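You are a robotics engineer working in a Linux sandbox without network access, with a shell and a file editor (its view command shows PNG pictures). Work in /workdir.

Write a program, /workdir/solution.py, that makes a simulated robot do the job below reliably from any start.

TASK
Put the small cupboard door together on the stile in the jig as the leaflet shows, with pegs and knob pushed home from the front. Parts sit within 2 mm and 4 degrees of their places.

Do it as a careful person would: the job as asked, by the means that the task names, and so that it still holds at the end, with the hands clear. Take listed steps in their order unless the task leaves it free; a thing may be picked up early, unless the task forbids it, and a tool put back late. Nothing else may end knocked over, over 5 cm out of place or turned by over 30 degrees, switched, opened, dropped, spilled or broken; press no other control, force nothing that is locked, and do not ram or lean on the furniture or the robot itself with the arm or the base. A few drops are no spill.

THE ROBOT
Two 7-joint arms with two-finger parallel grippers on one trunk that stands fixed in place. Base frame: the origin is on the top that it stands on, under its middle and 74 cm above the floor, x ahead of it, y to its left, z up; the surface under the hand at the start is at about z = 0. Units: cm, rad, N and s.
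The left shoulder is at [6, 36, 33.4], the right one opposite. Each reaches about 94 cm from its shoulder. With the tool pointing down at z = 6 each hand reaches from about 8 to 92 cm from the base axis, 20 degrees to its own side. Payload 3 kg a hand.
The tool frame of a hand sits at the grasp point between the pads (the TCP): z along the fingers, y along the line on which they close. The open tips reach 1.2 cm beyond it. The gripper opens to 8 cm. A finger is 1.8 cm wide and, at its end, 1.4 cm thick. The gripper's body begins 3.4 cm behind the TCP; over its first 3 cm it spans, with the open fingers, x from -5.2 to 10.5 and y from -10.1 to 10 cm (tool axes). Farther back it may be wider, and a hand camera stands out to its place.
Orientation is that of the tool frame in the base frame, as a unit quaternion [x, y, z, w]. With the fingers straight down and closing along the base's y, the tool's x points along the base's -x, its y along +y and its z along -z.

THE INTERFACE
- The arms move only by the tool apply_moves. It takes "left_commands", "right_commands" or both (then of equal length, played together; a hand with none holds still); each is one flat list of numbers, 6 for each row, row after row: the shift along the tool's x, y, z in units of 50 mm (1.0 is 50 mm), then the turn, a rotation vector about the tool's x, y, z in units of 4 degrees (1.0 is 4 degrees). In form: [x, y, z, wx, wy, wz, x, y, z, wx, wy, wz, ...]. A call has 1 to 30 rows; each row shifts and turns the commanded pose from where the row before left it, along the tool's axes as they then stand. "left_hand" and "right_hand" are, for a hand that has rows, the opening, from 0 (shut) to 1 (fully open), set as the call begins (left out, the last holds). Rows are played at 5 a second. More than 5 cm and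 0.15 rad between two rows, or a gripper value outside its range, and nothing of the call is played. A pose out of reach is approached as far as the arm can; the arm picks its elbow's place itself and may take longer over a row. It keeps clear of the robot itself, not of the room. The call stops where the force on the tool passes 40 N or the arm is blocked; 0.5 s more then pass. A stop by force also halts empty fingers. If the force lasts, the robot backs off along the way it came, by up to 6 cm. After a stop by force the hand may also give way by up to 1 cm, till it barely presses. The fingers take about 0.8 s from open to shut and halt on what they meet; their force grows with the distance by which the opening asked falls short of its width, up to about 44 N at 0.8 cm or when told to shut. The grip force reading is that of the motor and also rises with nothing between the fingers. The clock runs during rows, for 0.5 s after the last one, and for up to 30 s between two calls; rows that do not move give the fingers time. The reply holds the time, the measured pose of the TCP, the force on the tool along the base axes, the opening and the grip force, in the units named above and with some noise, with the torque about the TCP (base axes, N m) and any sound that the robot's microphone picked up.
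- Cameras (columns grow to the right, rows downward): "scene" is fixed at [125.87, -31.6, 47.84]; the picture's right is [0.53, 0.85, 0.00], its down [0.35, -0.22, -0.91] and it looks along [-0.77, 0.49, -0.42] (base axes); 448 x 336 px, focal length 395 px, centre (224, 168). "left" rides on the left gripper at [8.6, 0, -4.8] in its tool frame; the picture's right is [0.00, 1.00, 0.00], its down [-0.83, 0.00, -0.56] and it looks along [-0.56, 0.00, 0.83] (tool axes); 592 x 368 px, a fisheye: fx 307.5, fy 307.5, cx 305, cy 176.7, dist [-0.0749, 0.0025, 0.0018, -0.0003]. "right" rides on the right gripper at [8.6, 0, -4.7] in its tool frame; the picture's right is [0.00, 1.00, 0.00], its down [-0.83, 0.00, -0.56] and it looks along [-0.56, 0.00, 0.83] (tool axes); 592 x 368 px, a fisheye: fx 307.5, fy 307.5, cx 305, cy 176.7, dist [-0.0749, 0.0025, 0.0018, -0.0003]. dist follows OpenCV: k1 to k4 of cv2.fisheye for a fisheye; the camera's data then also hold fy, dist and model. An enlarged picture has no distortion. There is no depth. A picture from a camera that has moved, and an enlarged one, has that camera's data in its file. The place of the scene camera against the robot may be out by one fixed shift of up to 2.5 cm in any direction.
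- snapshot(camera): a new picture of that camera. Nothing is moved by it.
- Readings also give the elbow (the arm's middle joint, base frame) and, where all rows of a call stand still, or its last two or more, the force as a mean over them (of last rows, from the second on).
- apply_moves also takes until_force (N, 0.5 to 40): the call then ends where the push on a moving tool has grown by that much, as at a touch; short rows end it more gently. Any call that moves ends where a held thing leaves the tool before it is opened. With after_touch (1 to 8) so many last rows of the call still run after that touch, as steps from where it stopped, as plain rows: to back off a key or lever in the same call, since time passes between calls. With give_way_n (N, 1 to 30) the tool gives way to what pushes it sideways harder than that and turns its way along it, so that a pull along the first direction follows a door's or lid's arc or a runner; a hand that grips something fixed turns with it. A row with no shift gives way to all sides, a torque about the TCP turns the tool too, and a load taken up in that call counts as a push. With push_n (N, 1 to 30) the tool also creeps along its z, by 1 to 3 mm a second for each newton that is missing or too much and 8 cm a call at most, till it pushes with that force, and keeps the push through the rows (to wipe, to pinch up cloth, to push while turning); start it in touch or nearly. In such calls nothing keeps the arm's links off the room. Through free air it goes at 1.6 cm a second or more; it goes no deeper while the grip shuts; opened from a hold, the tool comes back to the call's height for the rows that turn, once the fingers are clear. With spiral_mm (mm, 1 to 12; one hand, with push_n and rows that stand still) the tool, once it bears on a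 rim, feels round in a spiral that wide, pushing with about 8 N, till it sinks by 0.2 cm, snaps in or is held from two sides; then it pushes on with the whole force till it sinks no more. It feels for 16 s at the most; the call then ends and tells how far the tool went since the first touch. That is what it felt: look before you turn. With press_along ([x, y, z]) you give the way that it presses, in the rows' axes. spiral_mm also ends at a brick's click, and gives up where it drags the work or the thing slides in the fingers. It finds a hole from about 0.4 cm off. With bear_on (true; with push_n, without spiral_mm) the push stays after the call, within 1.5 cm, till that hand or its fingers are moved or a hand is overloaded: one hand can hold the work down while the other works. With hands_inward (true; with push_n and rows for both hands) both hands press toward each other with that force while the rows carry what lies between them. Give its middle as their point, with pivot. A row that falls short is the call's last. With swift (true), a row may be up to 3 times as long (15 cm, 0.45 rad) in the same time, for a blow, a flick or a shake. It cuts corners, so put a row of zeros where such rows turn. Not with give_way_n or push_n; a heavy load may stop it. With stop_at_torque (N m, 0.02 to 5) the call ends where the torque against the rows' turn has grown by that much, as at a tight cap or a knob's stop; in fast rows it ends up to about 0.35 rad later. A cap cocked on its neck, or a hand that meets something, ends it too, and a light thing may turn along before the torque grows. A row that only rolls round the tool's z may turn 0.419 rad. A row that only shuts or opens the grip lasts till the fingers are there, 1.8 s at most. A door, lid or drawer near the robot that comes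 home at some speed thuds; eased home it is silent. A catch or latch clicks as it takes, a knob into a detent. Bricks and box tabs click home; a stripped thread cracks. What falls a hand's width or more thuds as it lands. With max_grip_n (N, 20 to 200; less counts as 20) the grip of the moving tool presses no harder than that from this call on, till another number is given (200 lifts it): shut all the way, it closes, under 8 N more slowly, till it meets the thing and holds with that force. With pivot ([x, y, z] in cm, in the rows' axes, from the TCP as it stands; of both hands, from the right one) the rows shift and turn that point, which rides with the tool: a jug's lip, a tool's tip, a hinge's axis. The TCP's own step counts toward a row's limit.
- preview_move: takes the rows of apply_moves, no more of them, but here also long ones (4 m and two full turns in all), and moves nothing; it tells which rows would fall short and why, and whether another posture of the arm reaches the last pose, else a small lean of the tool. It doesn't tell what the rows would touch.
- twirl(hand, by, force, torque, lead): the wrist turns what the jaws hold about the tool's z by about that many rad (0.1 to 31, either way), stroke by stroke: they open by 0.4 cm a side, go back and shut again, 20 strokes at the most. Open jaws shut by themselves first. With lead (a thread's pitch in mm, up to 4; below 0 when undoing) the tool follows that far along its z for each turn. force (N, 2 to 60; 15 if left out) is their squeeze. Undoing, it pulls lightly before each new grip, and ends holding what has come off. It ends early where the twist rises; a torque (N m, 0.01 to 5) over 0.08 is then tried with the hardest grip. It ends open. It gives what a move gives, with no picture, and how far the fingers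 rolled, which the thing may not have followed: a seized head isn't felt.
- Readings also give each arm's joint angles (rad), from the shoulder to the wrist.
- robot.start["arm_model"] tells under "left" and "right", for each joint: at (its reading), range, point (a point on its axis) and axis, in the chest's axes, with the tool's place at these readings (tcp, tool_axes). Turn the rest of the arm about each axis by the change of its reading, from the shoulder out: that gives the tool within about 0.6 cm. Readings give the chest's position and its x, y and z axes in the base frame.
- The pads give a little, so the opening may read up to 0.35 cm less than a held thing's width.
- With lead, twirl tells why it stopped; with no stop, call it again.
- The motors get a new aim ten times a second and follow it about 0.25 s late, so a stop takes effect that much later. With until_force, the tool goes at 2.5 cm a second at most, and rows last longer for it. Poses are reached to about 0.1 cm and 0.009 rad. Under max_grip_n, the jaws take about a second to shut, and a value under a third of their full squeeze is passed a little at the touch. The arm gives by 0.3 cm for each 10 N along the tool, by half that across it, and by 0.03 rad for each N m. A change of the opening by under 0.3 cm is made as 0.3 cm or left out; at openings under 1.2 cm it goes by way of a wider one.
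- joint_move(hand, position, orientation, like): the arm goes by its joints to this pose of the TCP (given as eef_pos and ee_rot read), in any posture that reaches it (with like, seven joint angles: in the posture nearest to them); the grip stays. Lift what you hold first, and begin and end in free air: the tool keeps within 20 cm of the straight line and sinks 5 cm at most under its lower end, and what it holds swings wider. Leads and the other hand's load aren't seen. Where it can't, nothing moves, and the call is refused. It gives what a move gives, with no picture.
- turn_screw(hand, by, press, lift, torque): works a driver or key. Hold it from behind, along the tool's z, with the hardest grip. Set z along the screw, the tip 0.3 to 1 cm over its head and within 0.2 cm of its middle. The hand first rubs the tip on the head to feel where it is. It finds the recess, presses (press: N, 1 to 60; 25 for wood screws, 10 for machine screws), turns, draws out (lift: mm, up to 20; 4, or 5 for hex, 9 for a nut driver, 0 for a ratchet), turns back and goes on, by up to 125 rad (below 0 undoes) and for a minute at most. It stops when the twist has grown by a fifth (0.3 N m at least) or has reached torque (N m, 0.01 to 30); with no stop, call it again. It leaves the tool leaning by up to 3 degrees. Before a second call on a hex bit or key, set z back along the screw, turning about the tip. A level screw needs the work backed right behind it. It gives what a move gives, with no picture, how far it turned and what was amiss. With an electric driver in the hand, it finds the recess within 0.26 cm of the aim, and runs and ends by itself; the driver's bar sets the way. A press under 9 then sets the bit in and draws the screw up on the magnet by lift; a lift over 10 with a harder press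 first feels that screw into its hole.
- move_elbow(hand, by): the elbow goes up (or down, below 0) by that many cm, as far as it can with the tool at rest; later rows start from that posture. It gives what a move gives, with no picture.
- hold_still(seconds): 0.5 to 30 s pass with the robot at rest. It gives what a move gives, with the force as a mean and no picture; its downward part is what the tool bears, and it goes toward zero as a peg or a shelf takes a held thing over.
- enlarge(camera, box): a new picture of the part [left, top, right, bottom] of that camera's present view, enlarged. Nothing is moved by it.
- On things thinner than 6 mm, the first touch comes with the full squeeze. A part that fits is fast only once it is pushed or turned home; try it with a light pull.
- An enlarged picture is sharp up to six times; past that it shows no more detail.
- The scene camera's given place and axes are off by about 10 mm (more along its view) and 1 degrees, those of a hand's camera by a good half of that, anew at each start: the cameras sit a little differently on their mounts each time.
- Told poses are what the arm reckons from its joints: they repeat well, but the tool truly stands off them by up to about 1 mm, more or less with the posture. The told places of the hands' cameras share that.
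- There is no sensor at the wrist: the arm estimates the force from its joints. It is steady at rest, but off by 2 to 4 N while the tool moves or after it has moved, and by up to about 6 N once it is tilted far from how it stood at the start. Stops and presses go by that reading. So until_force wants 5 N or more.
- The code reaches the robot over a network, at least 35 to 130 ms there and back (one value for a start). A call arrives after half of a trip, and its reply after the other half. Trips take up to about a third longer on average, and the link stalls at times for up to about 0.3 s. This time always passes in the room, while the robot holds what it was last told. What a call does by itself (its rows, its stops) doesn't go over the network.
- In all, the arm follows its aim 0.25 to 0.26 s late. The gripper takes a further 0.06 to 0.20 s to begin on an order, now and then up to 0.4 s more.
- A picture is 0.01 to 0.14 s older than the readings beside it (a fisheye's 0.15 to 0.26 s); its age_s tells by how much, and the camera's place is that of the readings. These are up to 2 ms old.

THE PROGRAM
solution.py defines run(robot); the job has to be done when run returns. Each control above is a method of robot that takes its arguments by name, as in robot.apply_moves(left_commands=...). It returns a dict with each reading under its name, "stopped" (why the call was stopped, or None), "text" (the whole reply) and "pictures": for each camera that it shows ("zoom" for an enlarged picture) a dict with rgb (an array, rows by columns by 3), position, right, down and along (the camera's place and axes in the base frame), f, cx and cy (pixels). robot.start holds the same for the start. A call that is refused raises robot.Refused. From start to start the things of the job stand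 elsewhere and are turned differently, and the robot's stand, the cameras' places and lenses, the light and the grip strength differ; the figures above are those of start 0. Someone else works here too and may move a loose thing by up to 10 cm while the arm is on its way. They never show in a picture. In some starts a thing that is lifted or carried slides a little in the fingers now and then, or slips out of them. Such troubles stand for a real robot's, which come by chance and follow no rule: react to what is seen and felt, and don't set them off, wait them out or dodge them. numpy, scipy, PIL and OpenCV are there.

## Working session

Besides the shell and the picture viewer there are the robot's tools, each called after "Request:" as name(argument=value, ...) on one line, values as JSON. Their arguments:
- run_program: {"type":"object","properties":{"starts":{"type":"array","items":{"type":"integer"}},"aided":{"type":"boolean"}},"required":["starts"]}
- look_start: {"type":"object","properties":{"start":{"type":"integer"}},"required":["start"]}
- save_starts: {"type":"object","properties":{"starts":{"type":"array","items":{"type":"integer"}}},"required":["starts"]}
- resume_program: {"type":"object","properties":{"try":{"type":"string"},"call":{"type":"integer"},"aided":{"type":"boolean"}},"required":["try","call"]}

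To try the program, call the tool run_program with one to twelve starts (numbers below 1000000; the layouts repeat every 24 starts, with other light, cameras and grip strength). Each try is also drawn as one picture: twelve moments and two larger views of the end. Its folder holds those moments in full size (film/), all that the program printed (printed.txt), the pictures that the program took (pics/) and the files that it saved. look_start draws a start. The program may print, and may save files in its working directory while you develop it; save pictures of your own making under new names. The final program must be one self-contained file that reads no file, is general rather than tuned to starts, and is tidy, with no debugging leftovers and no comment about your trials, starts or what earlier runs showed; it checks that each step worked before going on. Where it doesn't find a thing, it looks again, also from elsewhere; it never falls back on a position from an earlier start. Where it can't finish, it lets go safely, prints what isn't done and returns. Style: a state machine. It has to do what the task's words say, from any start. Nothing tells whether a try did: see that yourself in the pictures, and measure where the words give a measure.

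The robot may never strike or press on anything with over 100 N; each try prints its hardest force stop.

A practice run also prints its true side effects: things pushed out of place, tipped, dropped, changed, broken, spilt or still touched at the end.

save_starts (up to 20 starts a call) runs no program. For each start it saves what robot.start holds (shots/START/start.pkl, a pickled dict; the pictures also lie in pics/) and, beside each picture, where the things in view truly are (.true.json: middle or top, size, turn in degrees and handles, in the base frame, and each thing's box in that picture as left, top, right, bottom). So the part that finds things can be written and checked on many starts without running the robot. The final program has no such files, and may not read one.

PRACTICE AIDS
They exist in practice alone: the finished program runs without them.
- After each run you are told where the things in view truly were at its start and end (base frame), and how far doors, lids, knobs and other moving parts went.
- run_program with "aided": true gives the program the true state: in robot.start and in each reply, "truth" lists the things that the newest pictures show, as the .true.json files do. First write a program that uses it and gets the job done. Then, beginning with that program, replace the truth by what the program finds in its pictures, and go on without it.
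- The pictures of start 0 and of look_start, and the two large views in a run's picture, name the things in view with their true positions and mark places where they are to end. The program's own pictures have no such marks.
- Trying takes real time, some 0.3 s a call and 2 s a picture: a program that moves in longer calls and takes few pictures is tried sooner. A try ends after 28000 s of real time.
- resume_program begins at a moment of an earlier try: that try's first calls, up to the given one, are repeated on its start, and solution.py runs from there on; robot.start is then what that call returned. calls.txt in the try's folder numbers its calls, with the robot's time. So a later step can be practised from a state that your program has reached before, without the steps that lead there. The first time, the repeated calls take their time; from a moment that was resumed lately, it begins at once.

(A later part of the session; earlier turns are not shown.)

```bash
cd /workdir; cat src/c_models.py src/e_robot.py
```

```text
# ----------------------------------------------------------------------------
# The things of the job. Board frame: x along the stiles, y from the door's
# front to its back, z up from the table.
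# ----------------------------------------------------------------------------
DECK = 1.4                                   # top of the board
HINGE_AT = shift(0, 5, 6)                    # the hinge stile in the board frame
JOINTS = (-10.0, 0.0, 10.0)                  # mortises along a stile
SOCKETS = [(-25.0, y) for y in (-10.0, -1.0, 8.0)]
SOCKET_TOP = 4.0
PANEL_RACKS = [(25.0, 4.0), (25.0, 11.5)]
PEG_CRADLES = [(x, -11.5) for x in (18.5, 23.0, 27.5, 32.0)]
KNOB_CRADLE = (25.0, -4.5)
CRADLE_TOP = 3.2
SHANK = 1.9                                  # length of a peg's or the knob's shank
GROOVE = 0.32                                # half the width of a groove
HOLE = 0.3                                   # from a stile's middle to its holes
RACKS = {"stile": [shift(0, -11, 3) @ turn(X, math.pi)], "panel": [shift(x, y, 6.45) for x, y in PANEL_RACKS],
         "peg": [shift(x, y, CRADLE_TOP) for x, y in PEG_CRADLES], "knob": [shift(*KNOB_CRADLE, CRADLE_TOP)]}
LEAFLET_SLOPE = shift(0, 0, 0.15) @ turn(X, 60.5 * DEG)


def stile_shape(holes, foot=-1.6):
    """Mortises and groove toward +z."""
    s = Shape()
    s.block(both(13), both(1), (foot, 1.6), tone=1)
    s.boxes = (Boxes.span(both(13), both(1), (foot, 1.0)) + Boxes.span(both(13), (-1, -0.42), (foot, 1.6))
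               + Boxes.span(both(13), (0.42, 1), (foot, 1.6)))
    side = [(-11.04, 0.42), (-8.96, 0.42), (-8.96, GROOVE), (-1.04, GROOVE), (-1.04, 0.42)]
    side += [(-x, y) for x, y in side[::-1]]
    s.mark([(x, y, 1.6) for x, y in side] + [(x, -y, 1.6) for x, y in side[::-1]], Z)
    for face in (-1, 1):
        for x in (-11.04, -8.96, -1.04, 1.04, 8.96, 11.04):
            s.edge((x, face * GROOVE, 1.6), (x, face * GROOVE, 1.0), -face * Y, -face * Y)
        for x in holes:
            s.hole((x, face, HOLE), face * Y, 0.33 if x else 0.38)
    return s


def rail_shape(grooves=()):
    """Length along z, width along x, with grooves on the named sides."""
    s = Shape()
    s.block(both(1.6), both(1), both(4.5), tone=1)
    for end in (-1, 1):
        s.boxes += Boxes.span(both(1), both(0.4), (4.4 * end, 6.8 * end))
        s.loft([oblong(both(1), both(0.4), 4.5 * end), oblong(both(1), both(0.4), 6.75 * end),
                oblong(both(0.85), both(0.25), 6.9 * end)], ends=(False, True), tone=1)
        for face in (-1, 1):
            s.hole((0, 0.4 * face, (6.1 - HOLE) * end), face * Y, 0.335)
    for side, y in itertools.product(grooves, both(GROOVE)):
        s.edge((1.6 * side, y, -4.5), (1.6 * side, y, 4.5), side * X, side * X)
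        for end in (-1, 1):
            s.edge((1.6 * side, y, 4.5 * end), (side, y, 4.5 * end), end * Z, end * Z)
    return s


def panel_shape():
    """Height along z, width along x, a raised field on both faces."""
    s = Shape()
    s.block(both(3.92), both(0.25), both(5.05), tone=1)
    s.boxes += Boxes.span(both(2.25), both(0.65), both(3.4)) + Boxes.span(both(2.65), both(0.45), both(3.8))
    return s


def pin_shape(head, radius):
    """The shank along +y from the shoulder at the origin."""
    s = Shape()
    s.turned(head + [(0, radius), (SHANK - 0.15, radius), (SHANK, radius - 0.15)])
    return s


def board_shape():
    s = Shape()
    s.boxes += Boxes.span(both(35), both(17), (0, DECK))
    for a, b in zip(oblong(both(35), both(17), DECK), np.roll(oblong(both(35), both(17), DECK), -1, axis=0)):
        s.edge(a, b, Z, Z, warm=np.cross(b - a, Z))
    s.block(both(14), (2.8, 7.2), (DECK, 5.2), skip=-Z)
    s.block(both(14), (6.03, 7.2), (5.2, 7.2), skip=-Z)
    for x, y in SOCKETS:
        s.block(both(2.4, x), both(1.6, y), (DECK, SOCKET_TOP), skip=-Z)
        s.mark(oblong(both(1.05, x), both(0.44, y), SOCKET_TOP), Z)
    for (x, y), side in itertools.product(PANEL_RACKS, (-1, 1)):
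        s.block((x + 3.03 * side, x + 4.83 * side), both(1.1, y), (DECK, 3.9), skip=-Z, solid=False)
        for inner, across in ((4.0, both(1.1, y)), (3.03, (y - 1.1, y - 0.3)), (3.03, (y + 0.3, y + 1.1))):
            s.boxes += Boxes.span((x + inner * side, x + 4.83 * side), across, (DECK, 3.9))
    for (x, y), side in itertools.product(PEG_CRADLES + [KNOB_CRADLE], (-1, 1)):
        s.block((x + 0.33 * side, x + 0.8 * side), (y + 0.4, y + 1.7), (DECK, CRADLE_TOP), skip=-Z)
    for x, y in PEG_CRADLES:
        s.boxes += Boxes.span(both(0.25, x), (y - 0.9, y - 0.3), (DECK, 2.55))
    s.boxes += Boxes.span(both(0.25, KNOB_CRADLE[0]), both(0.3, KNOB_CRADLE[1] - 1.65), (DECK, 2.1))
    return s


def leaflet_shape():
    """The sheet rises from its front edge, at the origin, toward +y."""
    s = Shape()
    s.mark(oblong(both(21), (0, 29.7), 0), Z)
    s.boxes += Boxes.span(both(21), (0, 30.3), (-0.5, 0))
    s.place(LEAFLET_SLOPE)
    for y in (3, 7, 11, 15):
        s.boxes += Boxes.span(both(21), (y, 19.3), (0, 1.7 * y))
    return s


BOARD, LEAFLET = board_shape(), leaflet_shape()
HINGE_STILE, KNOB_STILE = stile_shape(JOINTS[::2], foot=-0.8), stile_shape(JOINTS)
RAIL, END_RAIL, MIDDLE_RAIL, PANEL = rail_shape(), rail_shape([1]), rail_shape([-1, 1]), panel_shape()
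PEG = pin_shape([(-1.2, 0.45), (-0.95, 0.65), (0, 0.65)], 0.3)
KNOB = pin_shape([(-2.4, 0.58), (-2.0, 1.1), (-1.3, 1.1), (-0.7, 0.55), (-0.15, 0.8), (0, 0.8)], 0.35)

# The hand in its tool frame: body, flange, wrist knob, counter box, camera and its stalk.
HAND = (Boxes.span(both(2.1), (-10.2, 10.2), (-11, -3.4)) + Boxes.span(both(3.1), both(6), (-11.5, -7))
        + Boxes.span(both(4.2), both(4.2), (-17, -11.3)) + Boxes.span((-5.2, -2), both(1.8), (-8.5, -4.5))
        + Boxes.span((0, 9), both(2.4), (-16, -11.5)).at(turn(Z, 225 * DEG))
        + Boxes.span(both(1.6), both(1.6), both(1.4)).at(shift(9.6, 0, -7) @ turn(Y, -34 * DEG))
        + Boxes.span((2, 9), both(0.6), (-10, -7)))
CAMERA_MOUNT = frame(np.array([-0.562, 0, 0.827]), np.array([-0.827, 0, -0.562]), (8.6, 0, -4.75))


def fingers(gap):
    boxes = Boxes()
    for side in (-1, 1):
        boxes += Boxes.span(both(0.9), (side * gap / 2, side * (gap / 2 + 1.4)), (-1.0, 1.2))
        boxes += Boxes.span(both(1.0), (side * (gap / 2 + 0.6), side * (gap / 2 + 2.0)), (-1.9, -0.9))
        boxes += Boxes.span(both(1.1), (side * (gap / 2 + 1.1), side * (gap / 2 + 2.65)), (-3.5, -1.9))
    return boxes


# ----------------------------------------------------------------------------
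# The arms: clearance, paths, moves and pictures
# ----------------------------------------------------------------------------
class Trouble(Exception):
    """A step did not work."""


class NoWay(Trouble):
    """An arm cannot get to where it should."""


class Knock(Trouble):
    """An arm met something in what should have been free air."""


class Arm(Body):
    """One arm. As a body it is its tool frame, on which a held part rides."""

    def __init__(self, name, model, chest):
        super().__init__(name, None, np.eye(4))
        self.name, self.chain = name, Chain(model, chest)
        self.lens = Lens()
        self.q, self.gap, self.squeeze = self.chain.at, 8.0, 0.0
        self.aim = None                       # the pose last commanded, from which rows go on
        self.load, self.hold = None, None     # the part in the hand, and how it was taken
        shoulder, _, upper, elbow, wrist, _, flange = self.chain.points
        bend, side, back = self.chain.axes[3], self.chain.axes[5], -self.chain.tool[:3, 2]
        fore = self.chain.axes[4] * np.sign(self.chain.axes[4] @ (wrist - elbow))
        balls = [(1, shoulder + s * (upper - shoulder), 6.3) for s in (0.45, 0.7, 0.95)]
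        balls += [(2, elbow + s * bend, 5.8) for s in (-6, 0, 6)]
        balls += [(4, wrist - s * fore + t * side, r) for s, t, r in
                  ((35, 0, 5.8), (29, 0, 5.8), (23, 0, 5.6), (18, 5, 4.6), (12, 8, 4), (6, 9, 4), (0, 8, 5.2))]
        balls += [(5, wrist + s * side, 5.2) for s in (-1, 3)]
        balls += [(5, flange + s * back, 4.8) for s in (7.5, 11, 14.5)]
        self.ball_links, self.ball_points, self.ball_radii = (np.array(c) for c in zip(*balls))
        self.column = Boxes.span(both(8, shoulder[0]), both(8, shoulder[1]), (0, shoulder[2] + 6))
        self.column += Boxes.span((shoulder[0] - 16, shoulder[0] + 9), both(10, shoulder[1]), (0, 14))

    def balls(self, links):
        m = links[:, self.ball_links]
        return np.einsum("nkab,kb->nka", m[..., :3, :3], self.ball_points) + m[..., :3, 3]

    def limbs(self, q=None, swell=0.9):
        """Boxes round the links."""
        links = self.chain.links(self.q if q is None else q)
        poses = links[0, self.ball_links].copy()
        poses[:, :3, 3] = self.balls(links)[0]
        return Boxes(poses, swell * self.ball_radii[:, None] * np.ones(3))

    @property
    def boxes(self):
        return (HAND + fingers(self.gap)).at(self.pose) + self.limbs()


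class Rig:
    """The robot, and the bodies that it has to keep clear of."""

    def __init__(self, robot):
        self.robot, self.rng = robot, np.random.default_rng(1)
        start = robot.start
        chest = pose(np.array(start["chest axes"]).T, start["chest position"])
        self.arms = self.left, self.right = [Arm(n, start["arm_model"][n], chest) for n in ("left", "right")]
        self.scene_lens = Lens()
        self.cameras = start["pictures"]
        self.room = (Boxes.span((-40, 140), both(120), (-20, 0)) + Boxes.span((-20, 5.5), both(5), (0, 110))
                     + Boxes.span((-40, 6), both(26), (0, 15)) + self.left.column + self.right.column)
        self.bodies, self.unseen = [], Boxes()
        self.read(start)
        for arm in self.arms:
            arm.aim = arm.pose

    def other(self, arm):
        return self.right if arm is self.left else self.left

    def read(self, reply):
        for arm in self.arms:
            if arm.name + "_eef_pos" in reply:
                arm.pose = pose(Rotation.from_quat(reply[arm.name + "_ee_rot"]).as_matrix(),
                                reply[arm.name + "_eef_pos"])
                arm.q = np.array(reply[arm.name + "_joint angles"])
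                arm.gap, arm.squeeze = reply[arm.name + "_finger_gap"], reply[arm.name + "_gripper_force"]
                arm.force = np.array(reply[arm.name + "_wrist_force"])  # DBG
        return reply

    # -- clearance -----------------------------------------------------------
    def all_but(self, body):
        """The room and all that stands in it, but for the body and what rides on it."""
        return self.room + self.unseen + boxes_of([b for b in self.bodies if body not in b.lineage()])

    def obstacles(self, arm):
        return self.all_but(arm) + self.other(arm).boxes.grown(1.0)

    def shell(self, arm, gap=None):
        """The hand with what it holds, in the tool frame."""
        boxes = HAND + fingers(arm.gap if gap is None else gap)
        return boxes + arm.load.shape.boxes.at(arm.load.place) if arm.load else boxes

    def clearance(self, arm, q, shell, obstacles):
        """How far hand and links stay from the obstacles in each posture; links count as 1.5 cm thicker."""
        links = arm.chain.links(q)
        tools, balls = links[:, 6] @ arm.chain.tool, arm.balls(links)
        gaps = obstacles.distances(balls[:, 2:].reshape(-1, 3)).min(axis=0).reshape(len(links), -1)
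        gaps = (gaps - arm.ball_radii[2:]).min(axis=1) - 1.5
        own = np.einsum("nba,nkb->nka", tools[:, :3, :3], balls[:, :11] - tools[:, None, :3, 3])
        own = (shell + HAND).distances(own.reshape(-1, 3)).min(axis=0).reshape(len(links), -1) - arm.ball_radii[:11]
        return np.minimum(np.minimum(gaps, own.min(axis=1) - 0.5), shell.gaps(tools, obstacles))

    def postures(self, arm, goals, tries=8):
        """Postures for each goal, (goals, tries, 7), and how awkward each is (inf where it falls short)."""
        goals = np.reshape(goals, (-1, 4, 4))
        chain = arm.chain
        seeds = np.tile(chain.at, (len(goals), tries, 1))
        way = goals[:, :3, 3] - 15 * goals[:, :3, 2] - chain.points[0]
        seeds[..., 0] = chain.axes[0, 2] * np.arctan2(way[:, 1], way[:, 0])[:, None]
        seeds[..., 1:6] = 0.5, 0, 1.8, 0, 1.2
        seeds[..., 6] = np.resize([0.8, -2.4, -0.8], tries)
        seeds[:, 4:, :6] += self.rng.normal(size=seeds[:, 4:, :6].shape) * [0.3, 0.2, 0.4, 0.2, 1.0, 0.4]
        seeds[:, 3] = arm.q
        q, ok = chain.solve(np.repeat(goals, tries, axis=0), seeds, 36, 0.08)
        cost = (4 * np.maximum(0.45 - chain.room(q), 0) + 0.8 * np.abs(q[:, 2]) + 0.2 * np.abs(q[:, 4])
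                + 3 * np.maximum(0.85 - q[:, 3], 0) + 2 * np.maximum(0.35 - q[:, 5], 0))
        ok &= (chain.room(q) > 0.12) & (q[:, 3] > 0.6)
        return q.reshape(len(goals), tries, 7), np.where(ok, cost, np.inf).reshape(len(goals), tries)

    def reachable(self, arm, goals, shell, obstacles, margin, tries=8):
        """For each goal the best posture that is clear, and its awkwardness."""
        q, cost = self.postures(arm, goals, tries)
        ok = np.isfinite(cost)
        if ok.any():
            cost[ok] = np.where(self.clearance(arm, q[ok], shell, obstacles) > margin, cost[ok], np.inf)
        best = (cost + 0.1 * norm(q - arm.q, axis=2)).argmin(axis=1)
        rows = np.arange(len(q))
        return q[rows, best], cost[rows, best]

    # -- moves ---------------------------------------------------------------
    def leg_is_clear(self, arm, a, b, shell, obstacles, margins, most):
        """Tells whether a move is clear, be it straight in the joints or straight in space."""
        share = np.linspace(0, 1, 4 + int(np.abs(b - a) @ [30, 30, 20, 20, 10, 10, 5]))
        q = a + share[:, None] * (b - a)
        tools = arm.chain.forward(q)
        path = tools[:, :3, 3]
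        way = unit(path[-1] - path[0])
        along = np.clip((path - path[0]) @ way, 0, norm(path[-1] - path[0]))
        if (norm(path - path[0] - along[:, None] * way, axis=1).max() > 17
                or path[:, 2].min() < min(path[0, 2], path[-1, 2]) - 4):
            return False
        need = np.minimum(most, np.minimum(margins[0] + 0.1 * norm(path - path[0], axis=1),
                                           margins[1] + 0.1 * norm(path - path[-1], axis=1)))
        straight = tools[0] @ twist(np.outer(share, np.append(np.zeros(3), rotvec(inv(tools[0]) @ tools[-1]))))
        straight[:, :3, 3] = path[0] + np.outer(share, path[-1] - path[0])
        return all((self.clearance(arm, q[part], shell, obstacles) > need[part]).all()
                   and (shell.gaps(straight[part], obstacles) > need[part]).all()
                   for part in (slice(2, None, 5), slice(None)))

    def route(self, arm, goal, barred):
        """Postures that lead to the goal posture in clear joint moves."""
        shell, obstacles = self.shell(arm), self.obstacles(arm)
        nodes = np.array([arm.q, goal])
        for count, most in ((0, 2.9), (20, 2.9), (30, 2.0), (40, 1.5), (60, 1.0)):
            if count:
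                ends = arm.chain.forward(nodes[:2])
                shares = np.concatenate([[0, 1, 0, 1, 0, 1, 0.5, 0.5], self.rng.uniform(0, 1, count)])
                seeds = arm.q + shares[:, None] * (goal - arm.q)
                aims = arm.chain.forward(seeds)
                aims[:, :3, 3] = ends[0, :3, 3] + shares[:, None] * (ends[1, :3, 3] - ends[0, :3, 3])
                aims[:2] = ends @ shift(z=-4 - 0.1 * count)
                aims[2:8, 2, 3] += 6, 6, 16, 16, 8, 20
                aims[8:, :3, 3] += self.rng.normal(size=(count, 3)) * [7, 7, 0]
                aims[8:, 2, 3] = self.rng.uniform(22, 48, count)
                extra = arm.chain.solve(aims, seeds, 12)[0]
                extra = extra[(self.clearance(arm, extra, shell, obstacles) > 1.5) & (arm.chain.room(extra) > 0.1)]
                nodes = np.vstack([nodes, extra])
            margins = np.minimum(most / 2, self.clearance(arm, nodes, shell, obstacles) - 0.25)
            costs = norm(nodes[:, None] - nodes[None], axis=2) + 1.0
            for a, b in barred:
                costs[np.ix_(norm(nodes - a, axis=1) < 0.1, norm(nodes - b, axis=1) < 0.1)] = np.inf
            clear = set()
            for _ in range(60):
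                _, before = dijkstra(costs, indices=0, return_predecessors=True)
                if before[1] < 0:
                    break
                path = [1]
                while path[0]:
                    path.insert(0, before[path[0]])
                for a, b in zip(path, path[1:]):
                    if (a, b) not in clear and not self.leg_is_clear(arm, nodes[a], nodes[b], shell, obstacles,
                                                                     margins[[a, b]], most):
                        costs[a, b] = np.inf
                        break
                    clear.add((a, b))
                else:
                    return nodes[path[1:]]
        raise NoWay(f"no clear way for the {arm.name} arm")

    def travel(self, arm, goal):
        """Go through free air to the goal posture. A short leg that the joints refuse is felt along in a line."""
        barred = []
        for _ in range(10):
            for q in self.route(arm, goal, barred):
                aim = arm.chain.forward(q)[0]
                try:
                    reply = self.read(self.robot.joint_move(
                        hand=arm.name, position=aim[:3, 3].tolist(), like=q.tolist(),
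                        orientation=Rotation.from_matrix(aim[:3, :3]).as_quat().tolist()))
                except self.robot.Refused:
                    if np.dot(apart(arm.pose, aim), (1, 15)) > 18:
                        barred.append((arm.q, q))
                        break
                    reply = self.play(arm, self.rows(arm.aim, aim, 1.0), until_force=12)
                arm.aim = aim
                if reply["stopped"] or apart(arm.pose, aim)[0] > 1:
                    arm.aim = arm.pose
                    raise Knock(f"the {arm.name} arm was stopped on its way: {reply['stopped']}")
            else:
                self.read(self.robot.hold_still(seconds=0.7))
                return
        raise NoWay(f"the {arm.name} arm refuses every way")

    def go(self, arm, goal, margin=0.5):
        q, cost = self.reachable(arm, goal, self.shell(arm), self.obstacles(arm), margin, 24)
        if not np.isfinite(cost[0]):
            raise NoWay(f"out of the {arm.name} arm's reach")
        self.travel(arm, q[0])

    def play(self, arm, rows, **options):
        """Play rows of shifts (cm) and turns (rad); the reply is that of the last call made."""
        rows = np.reshape(rows, (-1, 6))
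        for some in np.split(rows, range(30, len(rows), 30)):
            options[arm.name + "_commands"] = (some / ([5.0] * 3 + [4 * DEG] * 3)).ravel().tolist()
            reply = self.read(self.robot.apply_moves(**options))
            start, arm.aim = arm.aim, functools.reduce(np.matmul, twist(some), arm.aim)
            if "row's line" in (reply["stopped"] or ""):
                way = arm.aim[:3, 3] - start[:3, 3]
                arm.aim = between(start, arm.aim, (arm.middle - start[:3, 3]) @ way / max(way @ way, 1e-6))
            elif reply["stopped"] or "push_n" in options:
                arm.aim = arm.pose
            log("aim?", arm.name, untwist(inv(arm.aim) @ arm.pose)) if apart(arm.aim, arm.pose)[0] > 0.15 and "until_force" not in options else None  # DBG
            if reply["stopped"]:
                break
        return reply

    @staticmethod
    def rows(start, goal, step):
        far, angle = apart(start, goal)
        count = max(1, math.ceil(far / step), math.ceil(angle / min(0.1, 0.08 * step)))
        marks = [between(start, goal, k / count) for k in range(count + 1)]
        return [untwist(inv(a) @ b) for a, b in zip(marks, marks[1:])]

    def glide(self, arm, goal, step=1.5, **options):
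        """Move the tool on a straight line, by so many cm a row. Tells whether nothing stopped it."""
        return not self.play(arm, self.rows(arm.aim, goal, step), **options)["stopped"]

    def settle(self, arm, goal, step=1.5):
        """Glide through free air, and see that the tool is there."""
        for _ in range(3):
            if not self.glide(arm, goal, step):
                raise Knock(f"the {arm.name} hand met something")
            far, angle = apart(arm.pose, goal)
            if far < 0.14 and angle < 0.014:
                return
            arm.aim = arm.pose
        if far > 0.4 or angle > 0.04:
            raise Trouble(f"the {arm.name} hand falls short")

    def jaws(self, arm, gap):
        """Set the fingers' opening; a stop halts them, so they are told again."""
        for _ in range(3):
            if not self.play(arm, np.zeros((1, 6)), **{arm.name + "_hand": float(np.clip(gap / 8, 0, 1))})["stopped"]:
                return

    # -- pictures ------------------------------------------------------------
    def view_of(self, picture, arm):
        own = Boxes() if arm is None else (HAND.only([0]) + fingers(arm.gap)).at(arm.pose)
        others = boxes_of([a for a in self.arms if a is not arm])
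        return View(picture, arm.lens if arm else self.scene_lens, own.grown(0.12) + others, self.arms)

    def picture(self, arm, points):
        """An enlarged picture of the points by the arm's camera, or by the scene camera for None."""
        name = arm.name if arm else "scene"
        data = self.cameras[name]
        camera = arm.pose @ CAMERA_MOUNT @ arm.lens.fix if arm else View(data, self.scene_lens).pose
        p = carry(inv(camera), points)
        corners = np.clip(p[:, :2] / np.maximum(p[:, 2:], 0.5), -0.95, 0.95)
        corners = grid(*np.transpose([corners.min(axis=0), corners.max(axis=0)]))
        if arm:
            angle = np.arctan(norm(corners, axis=1))[:, None]
            corners = unit(corners) * angle * (1 + data["dist"][0] * angle ** 2)
        size = np.array(data["rgb"].shape[1::-1])
        pixels = corners * data["f"] + [data["cx"], data["cy"]]
        low, high = np.clip(pixels.min(axis=0), 0, size), np.clip(pixels.max(axis=0), 0, size)
        half = np.clip((high - low) / 2, size / 12, 190)
        middle = np.clip((low + high) / 2, np.minimum(half, size / 2), np.maximum(size - half, size / 2))
        box = np.concatenate([np.maximum(middle - half, 0), np.minimum(middle + half, size)])
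        return self.view_of(self.robot.enlarge(camera=name, box=box.round().astype(int).tolist())["pictures"]["zoom"], arm)

    def viewpoint(self, arm, target, eyes, penalties=None, unlike=()):
        """A clear posture from which the arm's camera, at one of the eyes, looks at the target.

        Cameras that are turned as in the views named by unlike count as worse.
        """
        goals, costs = [], []
        for k, eye in enumerate(eyes):
            aim = frame(target - eye, np.cross(target - eye, [0.6, 0.8, 0.01]), eye)
            for roll in np.arange(10) * math.pi / 5:
                camera = aim @ turn(Z, roll) @ turn(X, -0.08)
                goals.append(camera @ inv(CAMERA_MOUNT))
                costs.append((0 if penalties is None else penalties[k])
                             + sum(max(0, camera[:3, 1] @ v.told[:3, 1]) ** 2 for v in unlike))
        goals, costs = np.array(goals), np.array(costs, float)
        shell, obstacles = self.shell(arm), self.obstacles(arm)
        keep = (goals[:, 2, 2] < 0.2) & (shell.gaps(goals, obstacles) > 2)
        if not keep.any():
            return None, np.inf
        q, cost = self.reachable(arm, goals[keep], shell, obstacles, 1.5, 5)
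        cost += costs[keep] + 0.3 * norm(q - arm.q, axis=1)
        return q[cost.argmin()], cost.min()

    def park(self, arm, wide=False):
        """Draw the arm back, high on its own side; if wide, well out to that side."""
        shoulder = arm.chain.points[0]
        goals = [frame(-Z, Y, shoulder * [1, out, 0] + [ahead, 0, 46]) for ahead, out in ((33, 1.35), (20, 1.85))[wide:]]
        if all(apart(arm.pose, goal)[0] > 3 for goal in goals):
            self.go(arm, goals[0])

    def bring(self, arm, q):
        """Get the other arm out of the way, and go to the posture."""
        other = self.other(arm)
        across = arm.balls(arm.chain.links(q))[0, :, 1] * np.sign(other.chain.points[0, 1])
        self.park(other, wide=bool(across.max() > 22))
        self.travel(arm, q)
```

```bash
cd /workdir; sed -n 160,175p src/i_bench.py; cat src/f_find.py
```

```text
        log("board", shares)  # DBG
        self.home, self.hinge_home, self.watched = self.board.pose, self.hinge.place, None
        self.leaflet.pose, _ = find_leaflet(views, self.board, self.rng)
        if self.leaflet not in self.bodies:
            self.bodies.append(self.leaflet)
        fit(views, {self.leaflet: [1, 1, 0.01, 0.001, 0.001, 0.05]}, self.bodies, reach=(0.8, 0.4, 0.2))
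        self.found = min(shares[self.board][0], shares[self.hinge][0], clear) > 0.62
        if self.found:
            for slot in self.slots:
                slot.done = slot.done and (slot.is_pin or shares[slot.part][0] > 0.55)
            self.identify(views)
        else:
            rig.left.lens.fix = rig.right.lens.fix = np.eye(4)
        return self.found

    def calibrate(self):


# ----------------------------------------------------------------------------
# Finding things
# ----------------------------------------------------------------------------
def on_table(places):
    """Poses from rows of x, y and turn."""
    places = np.atleast_2d(places)
    m = np.tile(np.eye(4), (len(places), 1, 1))
    m[:, 0, 0] = m[:, 1, 1] = np.cos(places[:, 2])
    m[:, 1, 0], m[:, 0, 1] = np.sin(places[:, 2]), -np.sin(places[:, 2])
    m[:, :2, 3] = places[:, :2]
    return m


def likeness(views, images, poses, points, pattern):
    """How well the images, read at the points of each pose, follow the pattern (-1 to 1)."""
    score = np.zeros(len(poses))
    for first in range(0, len(poses), 2000):
        part = poses[first:first + 2000]
        world = points @ part[:, :3, :3].transpose(0, 2, 1) + part[:, None, :3, 3]
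        total, weight = 0, 0.35 * len(points)
        for view, image in zip(views, images):
            pixels, seen = view.project(world)
            values = view.pick(image, pixels)
            count = np.maximum(seen.sum(axis=1), 1)
            a = (values - ((values * seen).sum(axis=1) / count)[:, None]) * seen
            b = (pattern - ((pattern * seen).sum(axis=1) / count)[:, None]) * seen
            total += count * (a * b).sum(axis=1) / np.sqrt(
                ((a * a).sum(axis=1) + 0.002 * count) * ((b * b).sum(axis=1) + 0.05 * count))
            weight += count
        score[first:first + 2000] = total / weight
    return score


def climb(score, places, spread, rng, rounds=7, width=20):
    """The best place near the most promising ones, and its score."""
    values = score(places)
    for k in range(rounds):
        best = np.argsort(-values)[:max(3, width - 4 * k)]
        trials = np.repeat(places[best], 30, axis=0)
        trials += rng.normal(size=trials.shape) * spread * 0.7 ** k
        places, values = np.vstack([places[best], trials]), np.concatenate([values[best], score(trials)])
    return places[values.argmax()], values.max()


def edge_maps(view, reach):
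    """For four directions, how near each pixel is to an edge across that direction (0 to 1)."""
    right, down = (cv2.Sobel(view.layers, cv2.CV_32F, k, 1 - k, scale=0.25) for k in (1, 0))
    maps = []
    for angle in np.arange(4) * math.pi / 4:
        across = norm(math.cos(angle) * right + math.sin(angle) * down, axis=2)
        aslant = norm(math.cos(angle) * down - math.sin(angle) * right, axis=2)
        edge = (across > FAINT + 0.015) & (across > 1.3 * aslant)
        maps.append(np.exp(-cv2.distanceTransform((~edge).astype(np.uint8), cv2.DIST_L2, 3) / reach))
    return np.array(maps)


def seek(views, body, pivot, spread, slack, around, rng):
    """Search round the body's pose, so far in the pivot's frame, and fit it where its edges match best.

    Returns the share of its edge points that lie on an edge.
    """
    start, screens, probes = body.pose, boxes_of(set(around) | {body}), []
    for view in views:
        points, normals = view.outline(body, screens, 80)
        if len(points) > 10:
            directions = np.round(np.arctan2(normals[:, 1], normals[:, 0]) / (math.pi / 4)).astype(int) % 4
            probes.append((view, points, directions, edge_maps(view, 0.15 * view.f / norm(body.middle - view.eye))))

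    def score(steps):
        poses, total = pivot @ twist(steps) @ inv(pivot) @ start, np.zeros(len(steps))
        for view, points, directions, maps in probes:
            pixels, seen = view.project(points @ poses[:, :3, :3].transpose(0, 2, 1) + poses[:, None, :3, 3])
            column, row = (np.where(seen[..., None], pixels, 0) + 0.5).astype(int).transpose(2, 0, 1)
            total += np.where(seen, maps[directions, row, column], 0.35).mean(axis=1)
        return total

    trials = []
    for wide in (0, 0.4, 1, 1):
        step = np.zeros(6)
        if wide:
            step, _ = climb(score, wide * rng.uniform(-1, 1, (2500, 6)) * spread, 0.1 * np.array(spread), rng, 5)
        body.pose = pivot @ twist(step) @ inv(pivot) @ start
        share, count = fit(views, {body: (pivot, slack)}, around, reach=(0.3, 0.15, 0.08), count=150)[body]
        trials.append((share * min(1, count / 40), body.pose))
        if trials[-1][0] > 0.82:
            break
    share, body.pose = max(trials, key=lambda trial: trial[0])
    log("seek", body.kind, [round(t[0], 2) for t in trials], untwist(inv(pivot) @ body.pose @ inv(start) @ pivot))  # DBG
    return share


def find_board(views, rng, near=None):
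    """The board's pose from its colours: blue within its rim, wood in the jig, cherry in the racks."""
    blue = np.vstack([grid(np.arange(-33, 34, 6), (-15, -5, 0, 10, 15), [DECK]),
                      grid((-33, 33), np.arange(-12, 13, 4), [DECK])])
    table = np.vstack([grid(np.arange(-33, 34, 4), (-19.5, 19.5), [DECK]),
                       grid((-37.5, 37.5), np.arange(-16, 17, 3), [DECK])])
    wood = np.vstack([grid(np.arange(-11, 12, 2), [5], [7.2]), grid(np.arange(-11, 12, 3), [-11], [3.4])])
    cherry = grid((23, 25, 27), (4, 11.5), (6, 9))
    points = np.vstack([blue, table, wood, cherry])
    pattern = np.repeat([-1.0, 0.2, 1.0, 2.0], [len(blue), len(table), len(wood), len(cherry)])
    images = [cv2.GaussianBlur(np.clip(v.warmth, -0.45, 0.3), (0, 0), v.f / 200) for v in views]
    if near is None:
        places = grid(np.arange(20, 85, 3.5), np.arange(-45, 46, 3.5), np.arange(0, 360, 7.5) * DEG)
    else:
        places = grid(np.arange(-12, 13, 2), np.arange(-12, 13, 2), np.arange(-12, 13, 3) * DEG)
        places += near[0, 3], near[1, 3], math.atan2(near[1, 0], near[0, 0])
    place, score = climb(lambda p: likeness(views, images, on_table(p), points, pattern),
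                         places, np.array([1.5, 1.5, 0.05]), rng)
    return on_table(place)[0], score


def find_leaflet(views, board, rng):
    """The leaflet behind the board: a white sheet against all that is round it."""
    rings = [np.vstack([grid(np.arange(-20, 21, 2), (-out, 29.7 + out), [0]),
                        grid((-21 - out, 21 + out), np.arange(1, 29, 2), [0])]) for out in (-1.2, -0.4, 0.4, 1.2)]
    points = carry(LEAFLET_SLOPE, np.vstack(rings))
    pattern = np.repeat([1.0, -1.0], len(points) // 2)
    images = [cv2.GaussianBlur(np.log(v.light + 12) + np.minimum(v.warmth, 0.08), (0, 0), v.f / 200) for v in views]
    places = grid(np.arange(-24, 25, 2), np.arange(14, 42, 1.5), np.arange(-30, 31, 4) * DEG)
    place, score = climb(lambda p: likeness(views, images, board.pose @ on_table(p), points, pattern),
                         places, np.array([1.0, 1.0, 0.03]), rng)
    return board.pose @ on_table(place)[0], score


class Hull:
    """Where in space all pictures show wood that belongs to no known body.

    The floor is as warm as wood, so only wood seen against the board, the table round it or,
    for less, the leaflet counts as proof.
    """

    def __init__(self, views, board, known):
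        self.views, self.board, self.maps = views, board, []
        self.solids = boxes_of(known) + Boxes.span(both(99), both(99), (-9, 0)).at(board.pose)
        raised = boxes_of([b for b in known if b.kind != "leaflet"])
        raised = raised.only(raised.halves[:, 0] < 30).grown(0.05)
        ground = Boxes.span((-56, 48), (-21, 36), (-0.1, 0)).at(board.pose)
        for view in views:
            shown = view.valid & ~view.covered(raised + view.robot_boxes)
            paper = view.covered(boxes_of([b for b in known if b.kind == "leaflet"]))
            pale = view.blue(board, known) + 0.26
            if (paper & shown).sum() > 2000:
                pale = np.where(paper, np.clip(np.percentile(view.warmth[paper & shown], 35), pale, pale + 0.08), pale)
            wood = np.clip((view.warmth - pale) / 0.1, 0, 1)
            doubt = np.log(0.2 + 0.8 * cv2.dilate(wood, np.ones((2, 2))))
            proof = np.where(paper, 0.3, view.covered(ground))
            self.maps.append((np.dstack([doubt, proof, np.ones_like(proof)]) * shown[..., None]).astype(np.float32))

    def at(self, points, enough=2):
        """How sure the pictures are of wood at each point (0 to 1), if so many proofs are enough."""
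        total = 0
        for view, image in zip(self.views, self.maps):
            pixels, seen = view.project(points)
            total = total + seen[..., None] * view.pick(image, pixels)
        return np.exp(total[..., 0]) * np.minimum(total[..., 1] / enough, 1) * np.clip((total[..., 2] - 1) / 2, 0, 1)

    def filling(self, poses, inner, outer=None):
        """How well a shape with these inner and outer points fills the hull at each pose."""
        spots = inner @ poses[:, :3, :3].transpose(0, 2, 1) + poses[:, None, :3, 3]
        if outer is None:
            return self.at(spots).mean(axis=1)
        flat = spots.reshape(-1, 3)
        near = self.solids.only(self.solids.distances(flat[::97]).min(axis=1) < 2)
        free = (near.distances(flat).min(axis=0, initial=1) > -0.05).reshape(spots.shape[:2])
        return (self.at(spots) * free).mean(axis=1) - 0.6 * self.filling(poses, outer)

    def lumps(self, near, within, step):
        """The connected parts of the hull within so far from a point, as lists of points, the surest first."""
        middle = carry(inv(self.board.pose), near)
        cells = [np.arange(max(m - within, low), min(m + within, high), step)
                 for m, low, high in zip(middle, (-52, -22), (46, 36))]
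        points = carry(self.board.pose, np.stack(np.meshgrid(*cells, np.arange(0.5, 16, step)), axis=-1))
        inside = np.array([self.at(layer) > 0.4 for layer in points])
        inside[inside] = self.solids.distances(points[inside]).min(axis=0) > 0.25
        labels, count = ndimage.label(inside, np.ones((3, 3, 3)))
        return sorted((points[labels == k + 1] for k in range(count)),
                      key=lambda lump: -np.sort(self.at(lump, len(self.views)))[-50:].sum())

    def guesses(self, shape, lump, step, rng):
        """The likeliest poses of the shape in a lump whose points lie so far apart."""
        inner, outer = shape.probes(0.2 * step, 60), shape.probes(-0.3 - 0.3 * step, 40)
        seeds = rng.permutation(lump)[:200]
        poses = np.tile(TURNS, (len(seeds), 1, 1))
        poses[:, :3, 3] = np.repeat(seeds, len(TURNS), axis=0)
        poses = poses[np.argsort(-self.filling(poses, 0.8 * inner[:3]))[:5000]]
        poses = poses[np.argsort(-self.filling(poses, inner[:20]))[:800]]
        scores, found = self.filling(poses, inner, outer), []
        for _ in range(4):
            start = poses[scores.argmax()]
            scores[(norm(poses[:, :3, 3] - start[:3, 3], axis=1) < 0.3 * norm(inner[0]))
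                   & (np.abs(np.einsum("nab,ab->nb", poses[:, :3, :3], start[:3, :3])).min(axis=1) > 0.8)] = -1
            best, score = climb(lambda p: self.filling(start @ twist(p), inner, outer), np.zeros((1, 6)),
                                np.repeat([0.4 * step, 0.1], 3), rng, 6, 4)
            if score > 0.35:
                found.append(start @ twist(best))
        return found


TURNS = np.array([turn(Z, a) @ m for a in np.arange(0, 360, 12) * DEG for m in (np.eye(4), turn(X, 90 * DEG), turn(Y, 90 * DEG))]
                 + [pose(m) for m in Rotation.random(200, 1).as_matrix()])


def levelled(m):
    """The pose tipped so that its most upright axis is plumb."""
    axis = m[:3, np.abs(m[2, :3]).argmax()]
    tip = Rotation.align_vectors([np.sign(axis[2]) * Z], [axis])[0].as_matrix()
    return pose(tip @ m[:3, :3], m[:3, 3])


def find_part(kind, shape, views, board, known, rng, near, within):
    """The pose of a shape, lying anyhow so far from a point, that the known bodies do not account for; or None."""
    extent = np.ptp(shape.edges[:, 0], axis=0)
    step, hull = min(1.0, 0.1 * extent.max()), Hull(views, board, known)
    lumps = [lump for lump in hull.lumps(near, within, step) if len(lump) * step ** 3 > 0.12 * extent.prod()]
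    best, found = 0.62, None
    for lump in lumps[:1] + lumps[:2] + lumps[:4] + lumps[:2]:
        for m in hull.guesses(shape, lump, step, rng):
            for start in (m, levelled(m), levelled(m) @ turn(np.eye(3)[extent.argmax()], 90 * DEG)):
                body = Body(kind, shape, start)
                share, count = fit(views, {body: [0.6, 0.6, 0.6, 0.15, 0.15, 0.15]}, known,
                                   reach=(0.7, 0.35, 0.15), count=60)[body]
                share *= min(1, count / 120)
                if share > best and shape.boxes.gaps(body.pose[None], hull.solids)[0] > -0.4:
                    best, found = share, body.pose
            if best > 0.8:
                log("find", kind, round(best, 2))  # DBG
                return found
    log("find weak", kind, round(best, 2))  # DBG
    return found
```

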